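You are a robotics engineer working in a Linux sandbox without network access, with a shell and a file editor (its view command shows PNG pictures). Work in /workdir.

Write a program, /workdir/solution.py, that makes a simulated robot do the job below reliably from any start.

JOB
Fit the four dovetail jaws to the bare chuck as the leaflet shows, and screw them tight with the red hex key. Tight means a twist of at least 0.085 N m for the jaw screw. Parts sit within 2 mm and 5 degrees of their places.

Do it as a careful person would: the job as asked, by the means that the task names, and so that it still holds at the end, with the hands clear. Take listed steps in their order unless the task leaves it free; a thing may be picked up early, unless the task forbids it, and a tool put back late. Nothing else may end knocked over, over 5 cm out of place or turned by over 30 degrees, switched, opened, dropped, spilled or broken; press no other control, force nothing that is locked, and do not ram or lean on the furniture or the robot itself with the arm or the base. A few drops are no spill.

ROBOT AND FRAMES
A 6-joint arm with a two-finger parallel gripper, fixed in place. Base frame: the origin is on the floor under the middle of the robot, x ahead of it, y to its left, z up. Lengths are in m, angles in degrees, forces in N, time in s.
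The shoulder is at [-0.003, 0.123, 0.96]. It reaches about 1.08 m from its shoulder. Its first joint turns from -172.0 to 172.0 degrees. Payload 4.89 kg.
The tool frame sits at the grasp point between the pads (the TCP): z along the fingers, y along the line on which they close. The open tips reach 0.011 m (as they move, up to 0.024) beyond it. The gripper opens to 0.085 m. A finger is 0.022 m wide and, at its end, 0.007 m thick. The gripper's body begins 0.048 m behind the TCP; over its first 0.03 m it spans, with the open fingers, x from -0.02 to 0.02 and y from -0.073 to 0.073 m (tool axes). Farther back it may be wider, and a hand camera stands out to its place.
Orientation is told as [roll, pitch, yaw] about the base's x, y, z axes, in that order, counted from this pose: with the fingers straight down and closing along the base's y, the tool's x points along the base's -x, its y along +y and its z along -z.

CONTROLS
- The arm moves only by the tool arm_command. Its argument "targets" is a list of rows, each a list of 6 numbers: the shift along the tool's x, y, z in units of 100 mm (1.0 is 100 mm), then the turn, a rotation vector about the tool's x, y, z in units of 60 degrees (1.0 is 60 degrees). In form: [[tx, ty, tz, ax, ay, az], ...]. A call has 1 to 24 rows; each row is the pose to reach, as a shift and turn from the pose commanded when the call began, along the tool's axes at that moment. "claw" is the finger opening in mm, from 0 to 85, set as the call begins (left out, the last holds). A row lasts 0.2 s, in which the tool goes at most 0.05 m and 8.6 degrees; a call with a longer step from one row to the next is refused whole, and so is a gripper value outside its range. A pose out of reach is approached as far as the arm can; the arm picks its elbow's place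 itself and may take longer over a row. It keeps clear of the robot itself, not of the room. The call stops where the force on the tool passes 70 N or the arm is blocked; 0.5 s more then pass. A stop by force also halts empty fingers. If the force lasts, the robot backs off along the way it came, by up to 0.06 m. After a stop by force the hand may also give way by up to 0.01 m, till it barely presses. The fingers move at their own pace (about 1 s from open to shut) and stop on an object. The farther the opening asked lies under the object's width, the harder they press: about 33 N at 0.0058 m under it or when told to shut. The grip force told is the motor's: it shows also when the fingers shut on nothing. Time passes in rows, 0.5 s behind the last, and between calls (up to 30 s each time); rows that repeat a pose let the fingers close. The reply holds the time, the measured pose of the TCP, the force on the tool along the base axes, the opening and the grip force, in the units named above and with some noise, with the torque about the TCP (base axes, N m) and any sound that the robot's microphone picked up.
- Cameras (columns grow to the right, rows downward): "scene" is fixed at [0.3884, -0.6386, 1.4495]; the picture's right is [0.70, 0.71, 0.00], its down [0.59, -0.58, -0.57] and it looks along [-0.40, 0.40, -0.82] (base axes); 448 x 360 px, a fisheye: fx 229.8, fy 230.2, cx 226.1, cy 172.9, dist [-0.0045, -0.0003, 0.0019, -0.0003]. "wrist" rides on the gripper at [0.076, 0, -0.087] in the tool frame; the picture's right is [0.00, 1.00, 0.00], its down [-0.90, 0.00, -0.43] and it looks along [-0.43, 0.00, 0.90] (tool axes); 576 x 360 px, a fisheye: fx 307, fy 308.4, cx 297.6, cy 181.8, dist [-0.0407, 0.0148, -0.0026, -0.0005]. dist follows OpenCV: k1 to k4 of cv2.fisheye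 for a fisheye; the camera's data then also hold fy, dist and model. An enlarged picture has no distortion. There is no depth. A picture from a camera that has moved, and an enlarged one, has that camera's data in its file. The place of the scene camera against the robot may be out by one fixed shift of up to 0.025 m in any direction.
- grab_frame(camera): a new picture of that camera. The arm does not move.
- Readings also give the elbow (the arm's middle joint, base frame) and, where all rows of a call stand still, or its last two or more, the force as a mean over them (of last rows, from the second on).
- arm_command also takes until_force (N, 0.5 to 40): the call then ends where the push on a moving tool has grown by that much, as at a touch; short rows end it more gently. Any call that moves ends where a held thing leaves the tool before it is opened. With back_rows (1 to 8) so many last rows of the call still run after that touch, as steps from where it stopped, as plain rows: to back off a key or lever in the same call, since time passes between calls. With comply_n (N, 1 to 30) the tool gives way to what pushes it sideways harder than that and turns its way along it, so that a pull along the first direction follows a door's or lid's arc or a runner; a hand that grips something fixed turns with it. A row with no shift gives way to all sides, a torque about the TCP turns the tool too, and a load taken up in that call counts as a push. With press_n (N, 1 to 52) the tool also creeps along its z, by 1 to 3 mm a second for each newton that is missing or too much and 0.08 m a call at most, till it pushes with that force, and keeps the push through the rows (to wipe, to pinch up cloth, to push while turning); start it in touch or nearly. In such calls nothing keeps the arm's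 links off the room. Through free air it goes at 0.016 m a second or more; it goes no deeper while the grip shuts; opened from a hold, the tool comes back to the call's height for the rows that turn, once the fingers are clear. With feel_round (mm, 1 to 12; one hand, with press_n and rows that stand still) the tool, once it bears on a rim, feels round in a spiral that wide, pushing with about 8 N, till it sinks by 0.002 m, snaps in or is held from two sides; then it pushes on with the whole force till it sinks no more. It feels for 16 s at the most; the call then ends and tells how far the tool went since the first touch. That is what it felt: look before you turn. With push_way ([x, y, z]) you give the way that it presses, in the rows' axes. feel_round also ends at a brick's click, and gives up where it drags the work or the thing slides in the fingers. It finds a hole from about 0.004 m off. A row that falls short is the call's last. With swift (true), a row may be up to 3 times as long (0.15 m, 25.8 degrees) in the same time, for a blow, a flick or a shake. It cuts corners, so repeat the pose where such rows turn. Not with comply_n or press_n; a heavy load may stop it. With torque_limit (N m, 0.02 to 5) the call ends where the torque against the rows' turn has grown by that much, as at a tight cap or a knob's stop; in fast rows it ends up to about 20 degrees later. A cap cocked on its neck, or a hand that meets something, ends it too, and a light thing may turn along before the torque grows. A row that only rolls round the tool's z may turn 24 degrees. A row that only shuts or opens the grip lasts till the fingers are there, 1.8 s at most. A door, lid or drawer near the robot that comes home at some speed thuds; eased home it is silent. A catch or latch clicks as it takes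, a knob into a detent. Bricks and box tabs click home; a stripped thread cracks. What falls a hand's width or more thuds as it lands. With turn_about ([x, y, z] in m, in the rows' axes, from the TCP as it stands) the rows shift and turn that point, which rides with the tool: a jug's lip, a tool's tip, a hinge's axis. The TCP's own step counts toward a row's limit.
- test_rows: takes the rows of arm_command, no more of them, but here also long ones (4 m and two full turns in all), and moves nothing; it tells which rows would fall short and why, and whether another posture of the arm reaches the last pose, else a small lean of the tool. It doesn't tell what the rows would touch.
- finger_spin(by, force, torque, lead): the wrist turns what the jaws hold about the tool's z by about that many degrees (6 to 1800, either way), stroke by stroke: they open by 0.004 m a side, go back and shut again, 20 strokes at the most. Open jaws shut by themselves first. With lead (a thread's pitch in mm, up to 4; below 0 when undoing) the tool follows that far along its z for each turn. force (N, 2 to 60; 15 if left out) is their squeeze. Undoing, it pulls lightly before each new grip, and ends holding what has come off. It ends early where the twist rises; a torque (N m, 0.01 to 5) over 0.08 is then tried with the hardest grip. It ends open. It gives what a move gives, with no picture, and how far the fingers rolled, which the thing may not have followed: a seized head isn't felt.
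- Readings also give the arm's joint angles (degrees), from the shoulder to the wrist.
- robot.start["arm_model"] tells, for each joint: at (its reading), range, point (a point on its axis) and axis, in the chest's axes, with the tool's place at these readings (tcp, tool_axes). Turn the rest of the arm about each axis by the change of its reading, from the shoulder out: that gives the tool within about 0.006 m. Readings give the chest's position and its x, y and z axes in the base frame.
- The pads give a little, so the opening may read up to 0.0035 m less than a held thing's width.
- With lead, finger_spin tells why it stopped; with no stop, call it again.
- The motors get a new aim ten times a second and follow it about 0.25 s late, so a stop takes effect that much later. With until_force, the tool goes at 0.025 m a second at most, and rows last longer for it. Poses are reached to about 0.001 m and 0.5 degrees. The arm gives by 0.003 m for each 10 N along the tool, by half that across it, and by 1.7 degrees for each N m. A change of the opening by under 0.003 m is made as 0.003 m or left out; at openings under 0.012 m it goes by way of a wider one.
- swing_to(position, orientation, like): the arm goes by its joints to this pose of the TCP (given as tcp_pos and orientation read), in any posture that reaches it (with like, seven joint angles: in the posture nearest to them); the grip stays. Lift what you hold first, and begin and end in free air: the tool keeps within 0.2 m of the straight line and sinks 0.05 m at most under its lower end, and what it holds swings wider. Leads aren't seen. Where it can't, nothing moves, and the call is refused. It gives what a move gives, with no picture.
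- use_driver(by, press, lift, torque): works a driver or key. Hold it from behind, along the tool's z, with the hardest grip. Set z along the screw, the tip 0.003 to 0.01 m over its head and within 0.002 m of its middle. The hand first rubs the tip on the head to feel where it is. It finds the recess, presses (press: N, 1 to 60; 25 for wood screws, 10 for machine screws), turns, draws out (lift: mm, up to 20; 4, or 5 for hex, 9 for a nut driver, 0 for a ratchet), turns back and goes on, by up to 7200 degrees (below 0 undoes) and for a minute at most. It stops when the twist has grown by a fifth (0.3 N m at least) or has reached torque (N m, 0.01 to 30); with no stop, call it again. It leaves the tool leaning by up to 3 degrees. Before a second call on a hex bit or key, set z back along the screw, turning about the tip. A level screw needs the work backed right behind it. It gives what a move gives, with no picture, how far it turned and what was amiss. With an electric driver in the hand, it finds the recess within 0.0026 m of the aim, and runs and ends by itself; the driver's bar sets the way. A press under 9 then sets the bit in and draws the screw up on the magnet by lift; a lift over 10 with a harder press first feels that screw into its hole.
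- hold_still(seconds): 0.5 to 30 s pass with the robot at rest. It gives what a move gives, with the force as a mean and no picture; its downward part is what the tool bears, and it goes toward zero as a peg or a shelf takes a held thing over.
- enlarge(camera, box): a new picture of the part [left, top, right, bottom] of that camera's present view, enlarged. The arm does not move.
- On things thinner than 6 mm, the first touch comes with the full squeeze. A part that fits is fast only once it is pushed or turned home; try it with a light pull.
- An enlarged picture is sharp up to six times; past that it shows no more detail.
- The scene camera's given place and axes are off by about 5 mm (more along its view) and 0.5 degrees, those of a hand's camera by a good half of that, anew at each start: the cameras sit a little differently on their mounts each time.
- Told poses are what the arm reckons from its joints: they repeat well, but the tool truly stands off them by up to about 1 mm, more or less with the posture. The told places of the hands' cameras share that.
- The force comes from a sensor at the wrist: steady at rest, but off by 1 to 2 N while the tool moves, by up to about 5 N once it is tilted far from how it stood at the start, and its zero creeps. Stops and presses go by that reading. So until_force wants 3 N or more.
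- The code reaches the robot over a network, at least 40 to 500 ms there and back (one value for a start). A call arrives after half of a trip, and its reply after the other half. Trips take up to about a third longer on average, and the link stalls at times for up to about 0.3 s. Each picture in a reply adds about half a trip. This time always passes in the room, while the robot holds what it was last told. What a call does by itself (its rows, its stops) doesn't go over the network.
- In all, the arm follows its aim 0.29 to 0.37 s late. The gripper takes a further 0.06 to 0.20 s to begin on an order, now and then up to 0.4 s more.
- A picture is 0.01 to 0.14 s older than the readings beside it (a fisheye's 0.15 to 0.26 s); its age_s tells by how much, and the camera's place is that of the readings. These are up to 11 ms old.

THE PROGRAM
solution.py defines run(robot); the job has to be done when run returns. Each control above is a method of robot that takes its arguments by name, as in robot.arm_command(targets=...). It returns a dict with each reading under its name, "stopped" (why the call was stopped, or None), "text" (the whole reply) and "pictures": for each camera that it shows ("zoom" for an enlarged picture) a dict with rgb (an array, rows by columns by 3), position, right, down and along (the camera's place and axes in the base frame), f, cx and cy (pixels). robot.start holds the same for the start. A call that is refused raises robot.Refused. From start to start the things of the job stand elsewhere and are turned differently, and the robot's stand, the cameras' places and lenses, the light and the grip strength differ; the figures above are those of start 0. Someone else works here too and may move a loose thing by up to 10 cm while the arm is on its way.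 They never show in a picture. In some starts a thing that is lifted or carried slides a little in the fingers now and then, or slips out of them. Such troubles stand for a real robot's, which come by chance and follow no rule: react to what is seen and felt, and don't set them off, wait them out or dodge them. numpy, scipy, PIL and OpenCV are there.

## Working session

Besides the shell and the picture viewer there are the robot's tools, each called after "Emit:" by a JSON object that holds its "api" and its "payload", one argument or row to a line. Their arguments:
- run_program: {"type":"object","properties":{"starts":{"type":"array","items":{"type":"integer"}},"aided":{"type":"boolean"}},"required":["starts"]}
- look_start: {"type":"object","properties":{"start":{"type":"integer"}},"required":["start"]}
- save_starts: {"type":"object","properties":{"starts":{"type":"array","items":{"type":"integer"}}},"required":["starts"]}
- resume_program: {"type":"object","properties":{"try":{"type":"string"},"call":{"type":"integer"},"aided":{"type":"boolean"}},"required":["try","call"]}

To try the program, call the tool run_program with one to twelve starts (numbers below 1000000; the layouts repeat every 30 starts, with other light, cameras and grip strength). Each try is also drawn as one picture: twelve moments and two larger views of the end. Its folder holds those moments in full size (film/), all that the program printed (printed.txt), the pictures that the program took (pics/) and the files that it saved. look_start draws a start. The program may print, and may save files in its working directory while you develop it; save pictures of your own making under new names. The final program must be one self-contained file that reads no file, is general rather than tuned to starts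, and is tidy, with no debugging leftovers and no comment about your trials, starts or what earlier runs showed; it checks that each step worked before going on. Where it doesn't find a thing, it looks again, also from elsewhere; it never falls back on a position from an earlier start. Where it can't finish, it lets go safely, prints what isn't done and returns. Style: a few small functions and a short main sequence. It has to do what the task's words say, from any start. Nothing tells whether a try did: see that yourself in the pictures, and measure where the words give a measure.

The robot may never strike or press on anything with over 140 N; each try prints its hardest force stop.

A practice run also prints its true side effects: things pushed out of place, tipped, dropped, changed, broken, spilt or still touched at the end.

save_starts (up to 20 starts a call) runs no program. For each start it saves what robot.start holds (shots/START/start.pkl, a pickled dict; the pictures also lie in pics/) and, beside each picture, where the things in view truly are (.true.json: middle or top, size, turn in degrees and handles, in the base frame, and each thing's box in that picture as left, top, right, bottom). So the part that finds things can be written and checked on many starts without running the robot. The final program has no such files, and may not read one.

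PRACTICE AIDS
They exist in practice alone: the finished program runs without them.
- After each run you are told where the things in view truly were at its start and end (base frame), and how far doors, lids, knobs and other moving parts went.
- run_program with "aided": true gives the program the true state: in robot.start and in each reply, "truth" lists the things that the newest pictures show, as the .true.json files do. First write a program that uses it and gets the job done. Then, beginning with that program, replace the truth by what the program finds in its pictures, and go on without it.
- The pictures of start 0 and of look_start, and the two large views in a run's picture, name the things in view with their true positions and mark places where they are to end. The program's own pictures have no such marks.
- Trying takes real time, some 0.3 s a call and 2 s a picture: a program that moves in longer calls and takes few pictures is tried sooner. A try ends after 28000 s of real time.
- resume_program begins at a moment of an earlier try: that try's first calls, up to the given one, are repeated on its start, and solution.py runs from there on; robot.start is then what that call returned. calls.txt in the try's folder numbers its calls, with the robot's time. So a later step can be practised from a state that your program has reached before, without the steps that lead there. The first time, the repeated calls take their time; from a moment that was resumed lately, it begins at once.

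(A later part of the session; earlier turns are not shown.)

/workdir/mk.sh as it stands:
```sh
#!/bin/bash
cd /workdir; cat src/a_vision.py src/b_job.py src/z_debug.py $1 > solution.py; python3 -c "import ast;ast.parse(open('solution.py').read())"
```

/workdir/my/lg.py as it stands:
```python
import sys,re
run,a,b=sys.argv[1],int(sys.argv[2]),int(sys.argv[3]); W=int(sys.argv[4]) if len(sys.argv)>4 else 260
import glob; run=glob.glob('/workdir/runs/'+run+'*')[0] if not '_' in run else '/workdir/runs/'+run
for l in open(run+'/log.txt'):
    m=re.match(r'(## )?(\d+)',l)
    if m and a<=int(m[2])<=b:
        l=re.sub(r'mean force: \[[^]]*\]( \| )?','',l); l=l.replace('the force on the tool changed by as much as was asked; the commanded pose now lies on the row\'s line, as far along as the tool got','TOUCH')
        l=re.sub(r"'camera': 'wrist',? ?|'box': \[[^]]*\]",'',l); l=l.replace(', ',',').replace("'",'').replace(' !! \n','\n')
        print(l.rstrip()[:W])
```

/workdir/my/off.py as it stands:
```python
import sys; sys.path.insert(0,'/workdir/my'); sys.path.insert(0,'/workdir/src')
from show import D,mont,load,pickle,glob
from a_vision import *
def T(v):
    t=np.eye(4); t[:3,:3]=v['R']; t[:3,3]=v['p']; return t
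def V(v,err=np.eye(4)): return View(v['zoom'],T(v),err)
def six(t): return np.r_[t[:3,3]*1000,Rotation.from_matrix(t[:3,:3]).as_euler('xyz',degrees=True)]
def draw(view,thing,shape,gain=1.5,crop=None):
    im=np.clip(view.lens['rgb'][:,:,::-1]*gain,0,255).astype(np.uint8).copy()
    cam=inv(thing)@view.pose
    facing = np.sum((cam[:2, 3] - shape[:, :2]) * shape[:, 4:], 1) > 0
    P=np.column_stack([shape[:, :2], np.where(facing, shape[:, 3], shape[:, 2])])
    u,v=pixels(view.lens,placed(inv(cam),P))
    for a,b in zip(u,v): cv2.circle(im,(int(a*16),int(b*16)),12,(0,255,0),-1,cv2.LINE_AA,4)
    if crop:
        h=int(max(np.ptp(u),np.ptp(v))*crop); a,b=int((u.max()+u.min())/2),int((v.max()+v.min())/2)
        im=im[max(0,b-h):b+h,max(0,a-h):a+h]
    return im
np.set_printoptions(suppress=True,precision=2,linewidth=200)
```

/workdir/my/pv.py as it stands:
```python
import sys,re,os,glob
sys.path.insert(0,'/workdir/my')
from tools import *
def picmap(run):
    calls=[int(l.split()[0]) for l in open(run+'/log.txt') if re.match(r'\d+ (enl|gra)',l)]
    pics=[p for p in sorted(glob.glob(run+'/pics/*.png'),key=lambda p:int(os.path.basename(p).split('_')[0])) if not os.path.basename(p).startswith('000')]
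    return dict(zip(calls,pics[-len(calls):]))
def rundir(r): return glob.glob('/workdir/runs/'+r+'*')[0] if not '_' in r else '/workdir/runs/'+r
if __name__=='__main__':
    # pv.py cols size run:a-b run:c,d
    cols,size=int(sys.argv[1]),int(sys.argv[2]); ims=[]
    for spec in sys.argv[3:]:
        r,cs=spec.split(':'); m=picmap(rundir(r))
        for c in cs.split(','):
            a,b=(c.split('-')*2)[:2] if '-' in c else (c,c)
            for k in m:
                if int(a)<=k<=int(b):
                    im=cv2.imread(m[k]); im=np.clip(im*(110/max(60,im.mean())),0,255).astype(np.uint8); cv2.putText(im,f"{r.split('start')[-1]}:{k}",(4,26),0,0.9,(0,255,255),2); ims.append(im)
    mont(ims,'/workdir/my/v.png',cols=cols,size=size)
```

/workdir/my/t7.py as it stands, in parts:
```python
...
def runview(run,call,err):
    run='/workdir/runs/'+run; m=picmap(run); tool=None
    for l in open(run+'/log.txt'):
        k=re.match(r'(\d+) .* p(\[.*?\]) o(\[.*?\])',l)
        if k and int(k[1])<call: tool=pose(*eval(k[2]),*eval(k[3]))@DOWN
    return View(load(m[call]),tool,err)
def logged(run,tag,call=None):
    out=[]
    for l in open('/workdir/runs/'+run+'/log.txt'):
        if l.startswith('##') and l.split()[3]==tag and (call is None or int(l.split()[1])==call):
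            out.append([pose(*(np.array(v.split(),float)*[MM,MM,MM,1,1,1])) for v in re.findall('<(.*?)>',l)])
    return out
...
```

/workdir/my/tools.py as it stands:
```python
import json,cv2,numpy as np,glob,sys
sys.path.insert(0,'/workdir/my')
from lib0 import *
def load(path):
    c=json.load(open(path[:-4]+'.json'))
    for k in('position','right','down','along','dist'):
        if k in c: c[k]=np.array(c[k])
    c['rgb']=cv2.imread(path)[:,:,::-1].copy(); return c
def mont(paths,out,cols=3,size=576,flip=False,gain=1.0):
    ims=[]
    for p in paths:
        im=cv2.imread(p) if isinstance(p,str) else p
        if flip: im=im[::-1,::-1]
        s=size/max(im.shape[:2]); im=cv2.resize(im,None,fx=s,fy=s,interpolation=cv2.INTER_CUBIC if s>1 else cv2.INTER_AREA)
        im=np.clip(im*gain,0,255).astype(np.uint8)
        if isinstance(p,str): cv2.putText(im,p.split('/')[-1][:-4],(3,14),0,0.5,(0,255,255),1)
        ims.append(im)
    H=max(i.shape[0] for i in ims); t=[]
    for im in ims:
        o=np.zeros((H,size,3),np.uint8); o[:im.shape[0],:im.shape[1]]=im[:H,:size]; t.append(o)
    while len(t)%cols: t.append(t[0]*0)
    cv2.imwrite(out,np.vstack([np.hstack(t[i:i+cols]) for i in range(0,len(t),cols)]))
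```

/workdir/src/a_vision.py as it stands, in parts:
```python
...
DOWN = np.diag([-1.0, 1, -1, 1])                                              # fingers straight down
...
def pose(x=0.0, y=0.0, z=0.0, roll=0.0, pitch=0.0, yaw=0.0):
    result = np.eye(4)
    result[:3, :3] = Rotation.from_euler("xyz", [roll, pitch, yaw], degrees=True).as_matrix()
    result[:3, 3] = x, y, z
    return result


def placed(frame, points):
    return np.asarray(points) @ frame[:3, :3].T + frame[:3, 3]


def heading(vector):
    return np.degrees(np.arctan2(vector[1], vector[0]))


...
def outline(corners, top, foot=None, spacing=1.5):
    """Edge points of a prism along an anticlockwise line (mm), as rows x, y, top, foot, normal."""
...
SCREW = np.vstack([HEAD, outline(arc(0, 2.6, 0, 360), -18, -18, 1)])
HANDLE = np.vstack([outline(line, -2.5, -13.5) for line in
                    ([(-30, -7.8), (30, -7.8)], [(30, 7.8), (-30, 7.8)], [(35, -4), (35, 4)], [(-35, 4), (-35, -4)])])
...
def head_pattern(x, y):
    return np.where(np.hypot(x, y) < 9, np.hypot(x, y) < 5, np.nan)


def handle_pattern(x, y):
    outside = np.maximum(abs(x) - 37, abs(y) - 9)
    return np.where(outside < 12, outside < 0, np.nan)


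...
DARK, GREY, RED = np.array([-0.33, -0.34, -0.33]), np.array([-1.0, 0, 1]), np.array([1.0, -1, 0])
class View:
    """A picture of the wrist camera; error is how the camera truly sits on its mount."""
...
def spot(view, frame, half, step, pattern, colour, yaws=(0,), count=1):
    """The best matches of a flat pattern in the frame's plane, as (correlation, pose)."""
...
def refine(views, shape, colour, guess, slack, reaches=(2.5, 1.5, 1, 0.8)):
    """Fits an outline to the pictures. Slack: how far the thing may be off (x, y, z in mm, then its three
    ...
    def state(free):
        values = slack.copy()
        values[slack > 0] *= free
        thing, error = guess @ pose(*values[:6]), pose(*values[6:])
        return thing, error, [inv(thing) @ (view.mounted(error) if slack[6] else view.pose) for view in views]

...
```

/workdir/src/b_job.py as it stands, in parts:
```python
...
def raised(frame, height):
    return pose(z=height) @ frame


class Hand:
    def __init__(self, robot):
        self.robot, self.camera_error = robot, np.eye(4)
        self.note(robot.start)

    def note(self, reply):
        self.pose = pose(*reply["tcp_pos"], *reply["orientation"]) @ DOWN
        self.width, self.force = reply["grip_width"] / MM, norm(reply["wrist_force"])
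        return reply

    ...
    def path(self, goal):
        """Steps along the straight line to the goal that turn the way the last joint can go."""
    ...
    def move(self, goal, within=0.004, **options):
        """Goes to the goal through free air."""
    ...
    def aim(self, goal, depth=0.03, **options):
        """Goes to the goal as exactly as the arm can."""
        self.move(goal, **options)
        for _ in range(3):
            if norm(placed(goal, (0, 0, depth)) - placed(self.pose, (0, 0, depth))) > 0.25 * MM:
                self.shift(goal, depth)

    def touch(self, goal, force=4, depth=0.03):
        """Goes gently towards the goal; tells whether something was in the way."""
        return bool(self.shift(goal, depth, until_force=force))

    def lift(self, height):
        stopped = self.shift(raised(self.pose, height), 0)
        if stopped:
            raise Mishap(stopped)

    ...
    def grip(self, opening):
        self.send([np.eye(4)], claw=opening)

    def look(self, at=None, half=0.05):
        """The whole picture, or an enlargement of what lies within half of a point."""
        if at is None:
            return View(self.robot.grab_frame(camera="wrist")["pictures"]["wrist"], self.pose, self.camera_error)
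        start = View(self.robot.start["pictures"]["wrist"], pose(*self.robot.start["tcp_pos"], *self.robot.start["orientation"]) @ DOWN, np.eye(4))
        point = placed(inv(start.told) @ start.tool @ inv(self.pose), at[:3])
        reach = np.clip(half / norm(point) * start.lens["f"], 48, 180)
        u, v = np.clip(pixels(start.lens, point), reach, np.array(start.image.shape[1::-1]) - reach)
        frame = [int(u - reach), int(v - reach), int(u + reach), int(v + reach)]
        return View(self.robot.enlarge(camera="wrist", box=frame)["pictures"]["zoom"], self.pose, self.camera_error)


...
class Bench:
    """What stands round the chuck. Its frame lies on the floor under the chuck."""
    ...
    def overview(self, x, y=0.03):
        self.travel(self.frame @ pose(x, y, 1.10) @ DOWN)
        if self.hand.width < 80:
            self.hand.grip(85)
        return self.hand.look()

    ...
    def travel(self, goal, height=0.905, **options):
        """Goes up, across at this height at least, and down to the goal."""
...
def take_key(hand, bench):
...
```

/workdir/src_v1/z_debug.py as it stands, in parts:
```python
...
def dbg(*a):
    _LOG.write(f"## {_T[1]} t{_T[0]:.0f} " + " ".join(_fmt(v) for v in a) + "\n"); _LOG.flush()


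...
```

View /workdir/my/v.png

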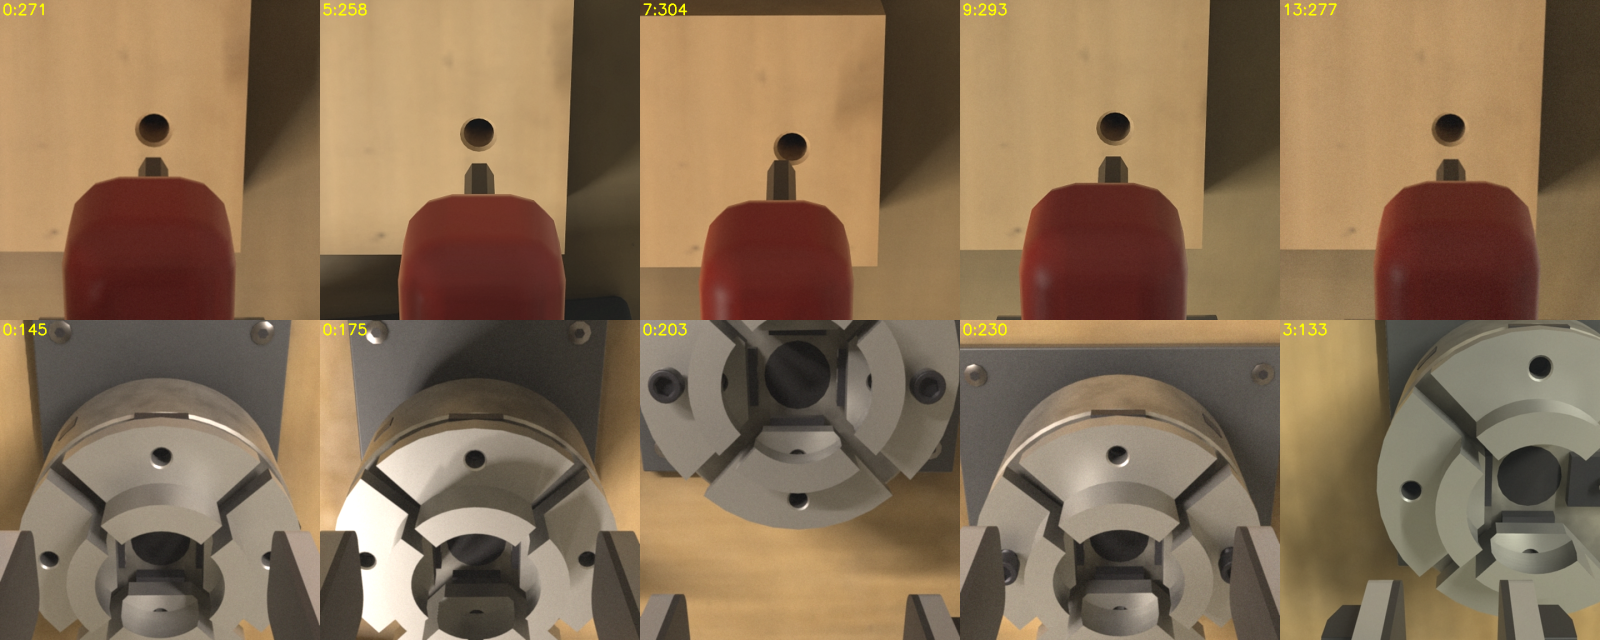

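```bash
cd /workdir; python3 - <<'EOF'
v=open('src/a_vision.py').read()
v=v.replace('''HANDLE = np.vstack''','''TIP = outline([(-0.3, -2.7), (2.5, -1.4), (2.5, 1.4), (-0.3, 2.7)], 0, 0, 0.5)
HANDLE = np.vstack''')
v=v.replace('''def handle_pattern''','''def tip_pattern(x, y):
    return np.where((x > 0) & (np.hypot(x, y) < 6), (x < 2.5) & (abs(y) < 2.9 - 0.58 * x), np.nan)


def handle_pattern''')
open('src/a_vision.py','w').write(v)
EOF
cat > my/t8.py <<'EOF'
from t7 import *
ims=[]
for R,c in (('014_start0',271),('014_start5',258),('014_start7',304),('014_start9',293),('014_start13',277),('013_start5',395)):
    ch,err=logged(R,'calibrate')[0]; v=runview(R,c,err)
    frame=v.tool@pose(z=.098,roll=180)
    sc,g=spot(v,frame,0.022,0.00025,tip_pattern,np.array([-1.,0,0]))[0]
    t,s,_=refine([v],TIP,DARK,g,(1,1),(1,.6)); print(R,round(sc,2),round(s,2),six(inv(frame)@g)[:2],six(inv(frame)@t)[:2])
    ims.append(draw(v,t,TIP,crop=2.5))
mont(ims,'v.png',cols=6,size=260)
EOF
cd my; python3 t8.py
```

```text
014_start0 0.95 0.88 [ 8.75 -0.75] [ 8.8  -0.77]
014_start5 0.95 0.88 [ 9.75 -0.25] [ 9.67 -0.22]
014_start7 0.96 0.88 [ 9.75 -1.75] [ 9.74 -1.77]
014_start9 0.95 0.76 [ 7.75 -1.  ] [ 7.77 -1.03]
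014_start13 0.96 0.88 [ 8.5  -0.25] [ 8.48 -0.27]
013_start5 0.69 1.0 [13.   -1.75] [12.68 -1.23]
```

View /workdir/my/v.png

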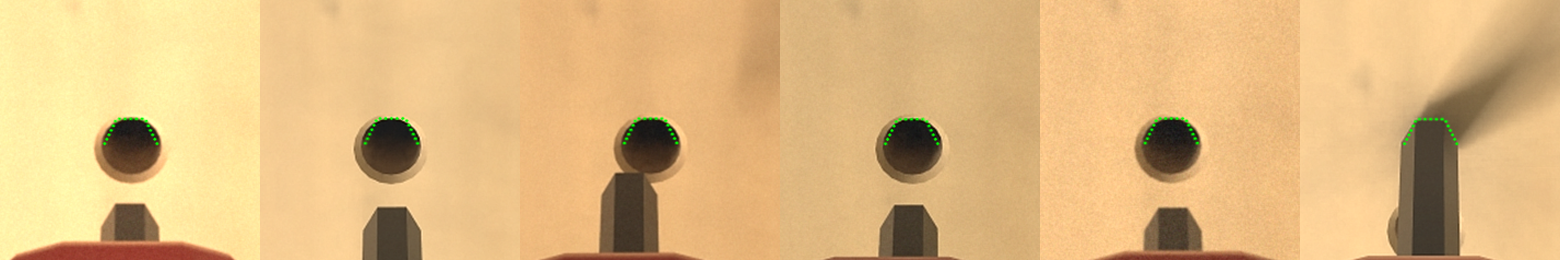

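```bash
cd /workdir; cat > my/mkstate.py <<'EOF'
import sys,pickle,numpy as np
# mkstate.py RUN -> prints python source of the state
d=pickle.load(open(f'/workdir/runs/{sys.argv[1]}/state.pkl','rb'))
def f(v):
    if isinstance(v,np.ndarray): return f"np.array({v.tolist()})"
    if isinstance(v,(list,tuple)): return "["+",".join(f(x) for x in v)+"]"
    return repr(float(v)) if isinstance(v,(np.floating,float)) else repr(v)
print("STATE={"+",".join(f"{k!r}:{f(v)}" for k,v in d.items())+"}")
EOF
cat > my/e1.py <<'EOF'

def tip_of(hand, bench):
    bench.travel(pose(*placed(bench.frame, (-0.09, 0.11, 0.975)), yaw=heading(-hand.pose[:, 0])) @ DOWN, 0.975)
    frame = hand.pose @ pose(z=0.098, roll=180)
    view = hand.look(frame[:3, 3], 0.025)
    score, guess = spot(view, frame, 0.022, 0.00025, tip_pattern, np.array([-1., 0, 0]))[0]
    tip, share, _ = refine([view], TIP, DARK, guess, (1, 1), (1, 0.6))
    tip = placed(inv(hand.pose), tip[:3, 3])
    dbg("tip", score, share, tip * 1000)
    return tip if score > 0.8 else np.array([-0.005, 0, 0.098])


def put_back(hand, bench, home, tip, hole):
    lean = pose(pitch=-np.degrees(np.arctan2(tip[0], tip[2])))
    goal = home @ lean
    goal[:3, 3] += hole - placed(goal, tip)
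    bench.travel(raised(goal, 0.024), 0.975)
    hand.look(placed(hand.pose, tip), 0.02)
    hand.aim(raised(goal, 0.012), 0.098)
    hand.touch(raised(goal, -0.03), 4, 0.098)
    dbg("key touch", inv(goal) @ hand.pose)
    if hand.pose[2, 3] > goal[2, 3] - 0.015:
        hand.press(6, feel_round=4)
        dbg("key felt", inv(goal) @ hand.pose)
    hand.grip(30)
    hand.lift(0.05)


def exp(robot):
    hand = Hand(robot); hand.camera_error = STATE["error"]
    bench = Bench(hand, STATE["chuck"]); bench.key, bench.left, bench.leaflet = STATE["key"], STATE["left"], STATE["leaflet"]
    for hole, press in zip(STATE["holes"], PRESS):
        home = take_key(hand, bench)
        view = hand.look(placed(hand.pose, (0, 0, 0.11)), 0.025)
        g = pose(*bench.key[:2, 3], 0.770)
        sc, g = spot(view, g, 0.01, 0.00025, lambda x, y: head_pattern(x * 1.6, y * 1.6), DARK)[0]
        dbg("rack hole", sc, inv(bench.key) @ g)
        top = 0.836
        for n in range(5):
            tip = tip_of(hand, bench)
            above = pose(*hole[:2, 3], top, yaw=heading(bench.frame[:, 0])) @ DOWN @ pose(*-tip)
            bench.travel(raised(above, 0.015), 0.975)
            hand.aim(raised(above, 0.010), 0.098)
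            hand.touch(raised(above, -0.008), 3, 0.098)
            dbg("head touch", (hand.pose[2, 3] - 0.098) * 1000)
            hand.lift(0.005)
            hand.look(placed(hand.pose, tip), 0.02)
            reply = hand.note(robot.use_driver(by=2000, press=press, lift=5, torque=0.15))
            hand.look(placed(hand.pose, tip), 0.02)
            hand.move(hand.pose @ pose(z=-0.02))
            if reply["stopped"]:
                break
        put_back(hand, bench, home, tip_of(hand, bench), g[:3, 3])
    bench.overview(-0.1)


_run = exp
EOF
(python3 my/mkstate.py 014_start0; echo "PRESS=(10,5,15,3)"; cat my/e1.py) > /tmp/x.py; ./mk.sh /tmp/x.py
```

```text
(no output)
```

Emit:
{"api": "resume_program", "payload": {
  "try": "014_start0",
  "call": 259,
  "aided": true
}}

```text
start 0: the program ran to its end; ended at 1355 s after 251 calls; force stops 0; side effects: none; picture: runs/015_start0/film.png
truly, at the start (base frame, m): dovetail jaw middle [0.9, 0.194, 0.753], turned 128.0 degrees; dovetail jaw middle [0.606, 0.268, 0.753], turned -4.0 degrees; dovetail jaw middle [0.816, 0.346, 0.753], turned -83.0 degrees; dovetail jaw middle [0.723, 0.309, 0.753], turned -171.0 degrees; jaw screw middle [0.626, 0.031, 0.774], turned 174.0 degrees
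truly, at the end (base frame, m): dovetail jaw middle [0.748, 0.175, 0.829], turned -179.0 degrees; dovetail jaw middle [0.78, 0.208, 0.829], turned 91.0 degrees; dovetail jaw middle [0.78, 0.142, 0.829], turned -89.0 degrees; dovetail jaw middle [0.813, 0.175, 0.829], turned 0.0 degrees; jaw screw middle [0.78, 0.136, 0.823], turned 17.0 degrees; jaw screw middle [0.78, 0.214, 0.825], turned 171.0 degrees; jaw screw middle [0.741, 0.175, 0.823], turned 166.0 degrees; red hex key middle [0.822, 0.013, 0.797], turned -98.0 degrees; screw rack middle [0.722, 0.021, 0.758], turned -96.0 degrees
truly, parts that move: postal carton left bottom flap turns from 90 (shut) to 0 (open) degrees: 0 at the start, 0 to 0 on the way, 0 at the end; postal carton left wall turns from 90 (shut) to 0 (open) degrees: 2 at the start, 2 to 2 on the way, 2 at the end; postal carton front bottom flap turns from 90 (shut) to 0 (open) degrees: 0 at the start, 0 to 0 on the way, 0 at the end; postal carton left top flap turns from 90 (shut) to 0 (open) degrees: 0 at the start, 0 to 0 on the way, 0 at the end
```

```bash
cd /workdir; python3 my/lg.py 015 0 300 330 | grep "^##\| use " | grep -v "key plan" | sed 's/by: 2000,//; s/lift: 5,torque: 0.15//' | cut -c1-230
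```

```text
## 4 t434 read_key 0.944 <818.4 11.8 850.0 0.0 0.0 84.1>
## 12 t446 rack hole 0.909 <0.2 0.0 -80.0 0.0 0.0 -84.1>
## 15 t451 tip 0.942 1.000 (-0.651 0.462 98.000)
## 22 t464 head touch 836.200
25 use {press: 10,} t520.4 p[0.7792,0.136,0.9381] o[0.4,0.0,-131.9] F[0.6,0.2,-0.4] T[-0.02,0.09,-0.02] w0.0156 g32.6 j6 132.1 !! turned: 522.0
## 30 t526 tip 0.935 1.000 (0.382 0.705 98.000)
## 37 t539 head touch 834.400
40 use {press: 10,} t595.7 p[0.7794,0.1354,0.9317] o[0.3,-0.3,-139.7] F[0.4,0.1,-1.0] T[0.0,0.05,-0.03] w0.0156 g32.7 j6 140.0 !! turned: 633.0
## 45 t601 tip 0.937 1.000 (1.175 0.300 98.000)
## 52 t615 head touch 830.400
55 use {press: 10,} t649.2 p[0.7802,0.1356,0.9236] o[0.0,-1.2,20.7] F[0.5,-0.1,1.0] T[0.0,0.04,-0.27] w0.0156 g33.0 j6 -20.8 !! turned: 124.0 | stopped: the twist has grown
## 60 t654 tip 0.947 1.000 (-0.755 -0.026 98.000)
## 68 t668 key touch <-0.6 0.4 2.6 0.0 0.3 -0.1>
## 69 t675 key felt <-2.3 0.1 28.6 0.9 -0.1 0.4>
## 75 t682 read_key 0.967 <821.6 9.7 850.0 0.0 0.0 83.6>
## 83 t694 rack hole 0.906 <1.9 1.2 -80.0 0.0 0.0 -83.6>
## 86 t699 tip 0.939 1.000 (1.680 -0.200 98.000)
## 93 t712 head touch 836.300
96 use {press: 5,} t769.8 p[0.78,0.2143,0.9368] o[0.3,-1.3,-125.2] F[0.8,-0.3,-0.4] T[0.05,0.12,-0.03] w0.0156 g33.0 j6 131.9 !! turned: 522.0
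## 101 t775 tip 0.940 1.000 (2.113 0.720 98.000)
## 108 t788 head touch 834.200
111 use {press: 5,} t852.7 p[0.7791,0.2129,0.932] o[-0.3,-0.8,0.5] F[1.1,0.0,0.8] T[0.0,0.14,-0.01] w0.0156 g32.9 j6 5.8 !! turned: 0.0 | stopped: the bit has found no recess
## 116 t858 tip 0.939 1.000 (1.079 0.235 98.000)
## 124 t871 key touch <-0.1 -0.2 0.8 0.0 -0.1 0.3>
## 125 t890 key felt <0.7 -0.4 27.0 -0.2 -0.4 1.0>
## 131 t898 read_key 1.000 <822.0 11.6 850.0 0.0 0.0 82.4>
## 139 t911 rack hole 0.903 <-0.9 1.1 -80.0 0.0 0.0 -82.4>
## 142 t916 tip 0.761 0.824 (-1.242 -0.025 98.000)
## 149 t930 head touch 836.400
152 use {press: 15,} t994.7 p[0.8142,0.1732,0.9345] o[-0.5,0.2,-23.0] F[1.6,-0.6,0.5] T[0.08,0.15,-0.01] w0.0156 g32.7 j6 26.1 !! turned: 0.0 | stopped: the bit has found no recess
## 157 t1000 tip 0.802 1.000 (-2.278 0.502 98.000)
## 163 t1012 key touch <-0.9 1.1 25.6 0.4 -0.0 -0.1>
## 169 t1019 read_key 0.933 <823.4 9.6 850.0 0.0 0.0 82.5>
## 174 t1027 rack hole 0.909 <1.4 0.7 -80.0 0.0 0.0 -82.5>
## 177 t1032 tip 0.947 1.000 (1.212 -0.286 98.000)
## 184 t1044 head touch 835.300
187 use {press: 3,} t1108.7 p[0.7411,0.1744,0.9343] o[0.0,-1.1,-133.0] F[0.4,-0.5,-0.9] T[0.06,0.04,-0.01] w0.0156 g33.2 j6 136.7 !! turned: 370.0
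## 192 t1114 tip 0.945 1.000 (2.463 0.481 98.000)
## 199 t1127 head touch 834.400
202 use {press: 3,} t1190.5 p[0.7402,0.1744,0.9324] o[0.3,-1.0,-139.0] F[0.4,-0.2,-0.4] T[0.01,0.07,-0.02] w0.0156 g32.6 j6 142.7 !! turned: 320.0
## 207 t1196 tip 0.940 1.000 (2.826 0.665 98.000)
## 214 t1209 head touch 833.100
217 use {press: 3,} t1274.0 p[0.7418,0.1744,0.933] o[0.1,-1.5,-139.6] F[0.4,-0.1,-0.9] T[0.03,0.03,-0.04] w0.0156 g32.6 j6 143.3 !! turned: 101.0
## 222 t1279 tip 0.944 1.000 (2.973 0.688 98.000)
## 229 t1293 head touch 832.600
232 use {press: 3,} t1325.5 p[0.7413,0.1746,0.926] o[0.0,-1.7,-138.1] F[0.4,-0.3,-0.2] T[0.06,0.02,0.08] w0.0156 g32.4 j6 141.9 !! turned: 350.0 | stopped: the twist has grown
## 237 t1331 tip 0.940 1.000 (4.180 0.941 98.000)
## 245 t1344 key touch <1.1 0.6 26.4 0.2 -0.2 0.1>
```

```bash
cd /workdir; python3 my/pv.py 6 266 015:24,26,39,41,54,56,95,97,110,112,142,151,153,157,186,188,231,233; python3 my/lg.py 015 104 113 170 | grep -v enl; python3 my/lg.py 015 145 153 170 | grep -v enl
```

```text
104 arm {n: 2} t782.2 p[0.7829,0.2127,0.9437] o[-0.1,0.1,0.1] F[0.8,-0.1,0.1] T[0.03,0.11,-0.02] w0.0156 g32.8 j6 6.0
105 arm {n: 2} t783.5 p[0.783,0.2127,0.9438] o[-0.1,0.1,0.1] F[0.6,-0.1,0.2] T[0.03,0.09,-0.02] w0.0156 g33.0 j6 6.0
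106 arm {n: 2} t784.8 p[0.7828,0.2127,0.9445] o[-0.1,0.1,0.1] F[0.7,-0.2,0.2] T[0.03,0.1,-0.01] w0.0156 g33.3 j6 6.0
107 arm {n: 2} t786.1 p[0.7836,0.2133,0.9447] o[-0.1,0.1,0.1] F[0.3,0.2,-0.5] T[-0.02,0.06,-0.01] w0.0156 g32.8 j6 6.1
108 arm {until_force: 3,n: 2} t787.8 p[0.7833,0.2135,0.9322] o[-0.1,0.1,0.1] F[0.8,0.2,0.6] T[-0.01,0.09,-0.01] w0.0156 g32.9 j6 6.1 !! stopped in row 2: TOUCH
## 108 t788 head touch 834.200
109 arm {n: 2} t789.1 p[0.7833,0.2134,0.9374] o[-0.1,0.1,0.1] F[0.5,0.0,-0.7] T[0.0,0.08,-0.02] w0.0156 g33.2 j6 6.1
111 use {by: 2000,press: 5,lift: 5,torque: 0.15} t852.7 p[0.7791,0.2129,0.932] o[-0.3,-0.8,0.5] F[1.1,0.0,0.8] T[0.0,0.14,-0.01] w0.0156 g32.9 j6 5.8 !! turned: 0.0 | sto
113 arm {n: 2} t854.4 p[0.779,0.2128,0.9523] o[-0.3,-0.8,0.5] F[0.8,-0.3,-0.8] T[0.06,0.12,-0.01] w0.0156 g32.4 j6 5.8
145 arm {n: 2} t924.4 p[0.8155,0.1745,0.9442] o[0.0,0.0,-0.1] F[0.6,0.0,0.5] T[0.03,0.06,0.0] w0.0156 g32.6 j6 3.2
146 arm {n: 2} t925.7 p[0.8145,0.1757,0.944] o[0.0,0.0,-0.1] F[0.7,-0.1,0.1] T[0.03,0.07,-0.01] w0.0156 g32.6 j6 3.3
147 arm {n: 2} t927.1 p[0.8153,0.1749,0.9439] o[0.0,0.0,-0.1] F[0.8,0.0,0.0] T[0.0,0.11,0.0] w0.0156 g32.8 j6 3.2
148 arm {n: 2} t928.4 p[0.8153,0.1749,0.9439] o[0.0,0.0,-0.1] F[0.6,-0.1,0.1] T[0.01,0.09,0.0] w0.0156 g32.3 j6 3.2
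149 arm {until_force: 3,n: 2} t930.1 p[0.8152,0.1749,0.9344] o[0.0,0.0,-0.1] F[1.1,0.0,0.4] T[0.02,0.15,-0.01] w0.0156 g32.8 j6 3.2 !! stopped in row 2: TOUCH
## 149 t930 head touch 836.400
150 arm {n: 2} t931.4 p[0.8153,0.175,0.9394] o[0.0,0.0,-0.1] F[0.8,0.3,-0.4] T[-0.05,0.11,0.0] w0.0156 g33.3 j6 3.2
152 use {by: 2000,press: 15,lift: 5,torque: 0.15} t994.7 p[0.8142,0.1732,0.9345] o[-0.5,0.2,-23.0] F[1.6,-0.6,0.5] T[0.08,0.15,-0.01] w0.0156 g32.7 j6 26.1 !! turned: 0.0
```

View /workdir/my/v.png

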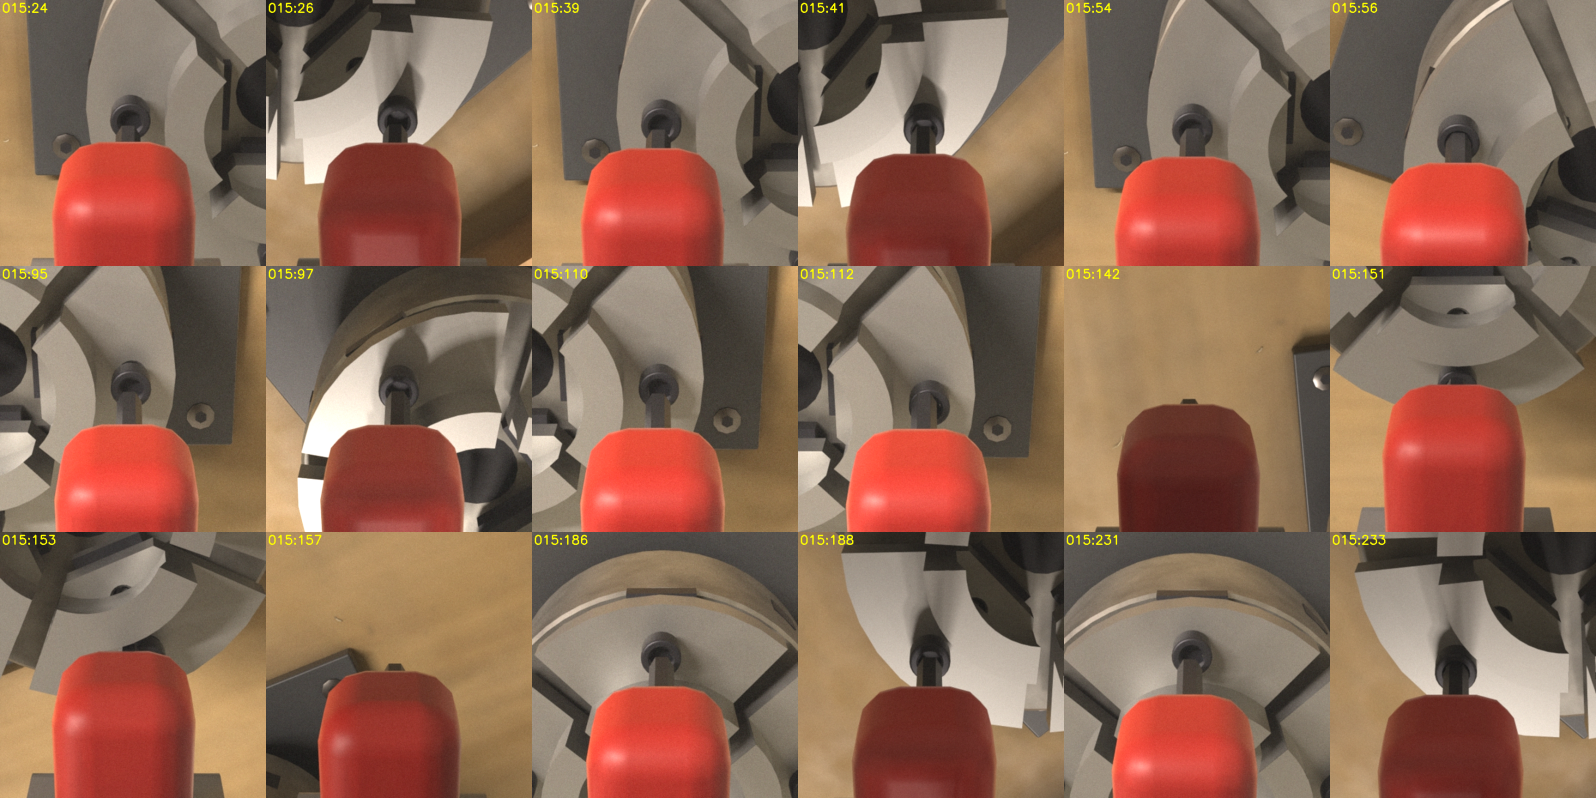

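```bash
cd /workdir; cat > my/mkcal.py <<'EOF'
import sys; sys.path.insert(0,'/workdir/my')
from t7 import logged
ch,err=logged(sys.argv[1],'calibrate')[0][:2]
print(f"CHUCK=np.array({ch.tolist()})\nERROR=np.array({err.tolist()})")
EOF
cat > my/e2.py <<'EOF'

def exp(robot):
    hand = Hand(robot); hand.camera_error = ERROR
    bench = Bench(hand, CHUCK)
    hand.grip(85)
    c = np.array([0.72, 0.062, 0.752])
    for x, y, z, yaw, pitch in ((-.04, 0, .14, 0, 0), (-.03, 0.0, .14, 70, 0), (-.03, 0, .14, -70, 0), (-0.07, 0, .10, 0, -25), (0.0, 0.07, .14, -90, 0), (0.0, -0.07, .16, 90, 0), (-0.11, 0, .14, 150, 0)):
        bench.travel(pose(*(c + (x, y, z)), yaw=yaw, pitch=pitch) @ DOWN)
        hand.look(c, 0.045)
    c = np.array([0.797, -0.111, 0.81])
    for x, y, z, yaw, pitch in ((-.04, 0, .10, 0, 0), (-.08, 0, .06, 0, -35), (0.0, 0.04, .10, -90, 0), (0.0, 0.08, .08, -90, -30)):
        bench.travel(pose(*(c + (x, y, z)), yaw=yaw, pitch=pitch) @ DOWN)
        hand.look(c, 0.06)
    c = np.array([0.78, 0.075, 0.83])
    for x, y, z, yaw, pitch in ((-.06, 0, .06, 0, -35), (0.0, 0.07, .06, -90, -35), (-0.06, 0.06, .06, -45, -35)):
        bench.travel(pose(*(c + (x, y, z)), yaw=yaw, pitch=pitch) @ DOWN)
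        hand.look(c, 0.055)


_run = exp
EOF
(python3 my/mkcal.py 014_start2; cat my/e2.py) > /tmp/x.py; ./mk.sh /tmp/x.py
```

```text
(no output)
```

Emit:
{"api": "resume_program", "payload": {
  "try": "014_start2",
  "call": 166,
  "aided": true
}}

```text
start 2: the program ran to its end; ended at 262 s after 3 calls; force stops 0; side effects: none; picture: runs/016_start2/film.png
truly, at the start (base frame, m): dovetail jaw middle [0.666, 0.163, 0.753], turned -158.0 degrees; dovetail jaw middle [0.652, 0.065, 0.753], turned 178.0 degrees; dovetail jaw middle [0.902, 0.047, 0.753], turned 119.0 degrees; dovetail jaw middle [0.768, 0.211, 0.753], turned -140.0 degrees; jaw screw middle [0.605, -0.095, 0.774], turned 175.0 degrees; jaw screw middle [0.651, -0.099, 0.774], turned 175.0 degrees; jaw screw middle [0.697, -0.103, 0.774], turned 175.0 degrees; jaw screw middle [0.743, -0.107, 0.774], turned 175.0 degrees
truly, at the end (base frame, m): dovetail jaw middle [0.78, 0.107, 0.829], turned 91.0 degrees; dovetail jaw middle [0.722, 0.062, 0.752], turned 8.0 degrees; dovetail jaw middle [0.813, 0.075, 0.829], turned 0.0 degrees; dovetail jaw middle [0.78, 0.042, 0.829], turned -90.0 degrees; jaw screw middle [0.605, -0.095, 0.774], turned 175.0 degrees; jaw screw middle [0.651, -0.099, 0.774], turned 175.0 degrees; jaw screw middle [0.697, -0.103, 0.774], turned 175.0 degrees; jaw screw middle [0.743, -0.107, 0.774], turned 175.0 degrees; screw rack middle [0.697, -0.103, 0.758], turned -95.0 degrees; red hex key middle [0.797, -0.111, 0.797], turned -95.0 degrees; cherry egg cup middle [0.705, -0.2, 0.76], turned -90.0 degrees; miniature volcano bowl middle [0.62, -0.2, 0.751], turned -70.0 degrees; address label middle [0.85, -0.25, 0.815], turned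 -90.0 degrees; walnut napkin ring middle [0.705, -0.285, 0.756], turned -90.0 degrees; purpleheart ring box middle [0.62, -0.285, 0.76], turned -90.0 degrees; label feeder middle [0.876, -0.25, 0.777], turned -90.0 degrees
Traceback (most recent call last):
  File "solution.py", line 790, in run
    _run(_Spy(robot))
    ~~~~^^^^^^^^^^^^^
  File "solution.py", line 803, in exp
    hand.look(c, 0.045)
    ~~~~~~~~~^^^^^^^^^^
  File "solution.py", line 325, in look
    start = View(self.robot.start["pictures"]["wrist"], pose(*self.robot.start["tcp_pos"], *self.robot.start["orientation"]) @ DOWN, np.eye(4))
                 ~~~~~~~~~~~~~~~~~~~~~~~~~~~~^^^^^^^^^
KeyError: 'wrist'
```

```bash
cd /workdir; python3 - <<'EOF'
s=open('src/b_job.py').read()
a=s.index('        start = View(self.robot.start'); b=s.index('        point = placed(inv(start.told)')
s=s[:a]+'        start = self.first\n'+s[b:]
s=s.replace('''        self.note(robot.start)
''','''        self.note(robot.start)
        self.first = self.look()
''')
open('src/b_job.py','w').write(s)
EOF
./mk.sh /tmp/x.py
```

```text
(no output)
```

Emit:
{"api": "resume_program", "payload": {
  "try": "014_start2",
  "call": 166,
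  "aided": true
}}

```text
start 2: the program ran to its end; ended at 340 s after 52 calls; force stops 0; side effects: none; picture: runs/017_start2/film.png
truly, at the start (base frame, m): dovetail jaw middle [0.666, 0.163, 0.753], turned -158.0 degrees; dovetail jaw middle [0.652, 0.065, 0.753], turned 178.0 degrees; dovetail jaw middle [0.902, 0.047, 0.753], turned 119.0 degrees; dovetail jaw middle [0.768, 0.211, 0.753], turned -140.0 degrees; jaw screw middle [0.605, -0.095, 0.774], turned 175.0 degrees; jaw screw middle [0.651, -0.099, 0.774], turned 175.0 degrees; jaw screw middle [0.697, -0.103, 0.774], turned 175.0 degrees; jaw screw middle [0.743, -0.107, 0.774], turned 175.0 degrees
truly, at the end (base frame, m): dovetail jaw middle [0.78, 0.107, 0.829], turned 91.0 degrees; dovetail jaw middle [0.722, 0.062, 0.752], turned 8.0 degrees; dovetail jaw middle [0.813, 0.075, 0.829], turned 0.0 degrees; dovetail jaw middle [0.78, 0.042, 0.829], turned -90.0 degrees; jaw screw middle [0.605, -0.095, 0.774], turned 175.0 degrees; jaw screw middle [0.651, -0.099, 0.774], turned 175.0 degrees; jaw screw middle [0.697, -0.103, 0.774], turned 175.0 degrees; jaw screw middle [0.743, -0.107, 0.774], turned 175.0 degrees; red hex key middle [0.797, -0.111, 0.797], turned -95.0 degrees; screw rack middle [0.697, -0.103, 0.758], turned -95.0 degrees; cherry egg cup middle [0.705, -0.2, 0.76], turned -90.0 degrees; miniature volcano bowl middle [0.62, -0.2, 0.751], turned -70.0 degrees; chuck jaws leaflet middle [1.093, 0.026, 0.873], turned -87.0 degrees; address label middle [0.85, -0.25, 0.815], turned -90.0 degrees; label feeder middle [0.876, -0.25, 0.777], turned -90.0 degrees; walnut napkin ring middle [0.705, -0.285, 0.756], turned -90.0 degrees
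```

```bash
cd /workdir; python3 my/pv.py 5 380 017:2-60
```

```text
(no output)
```

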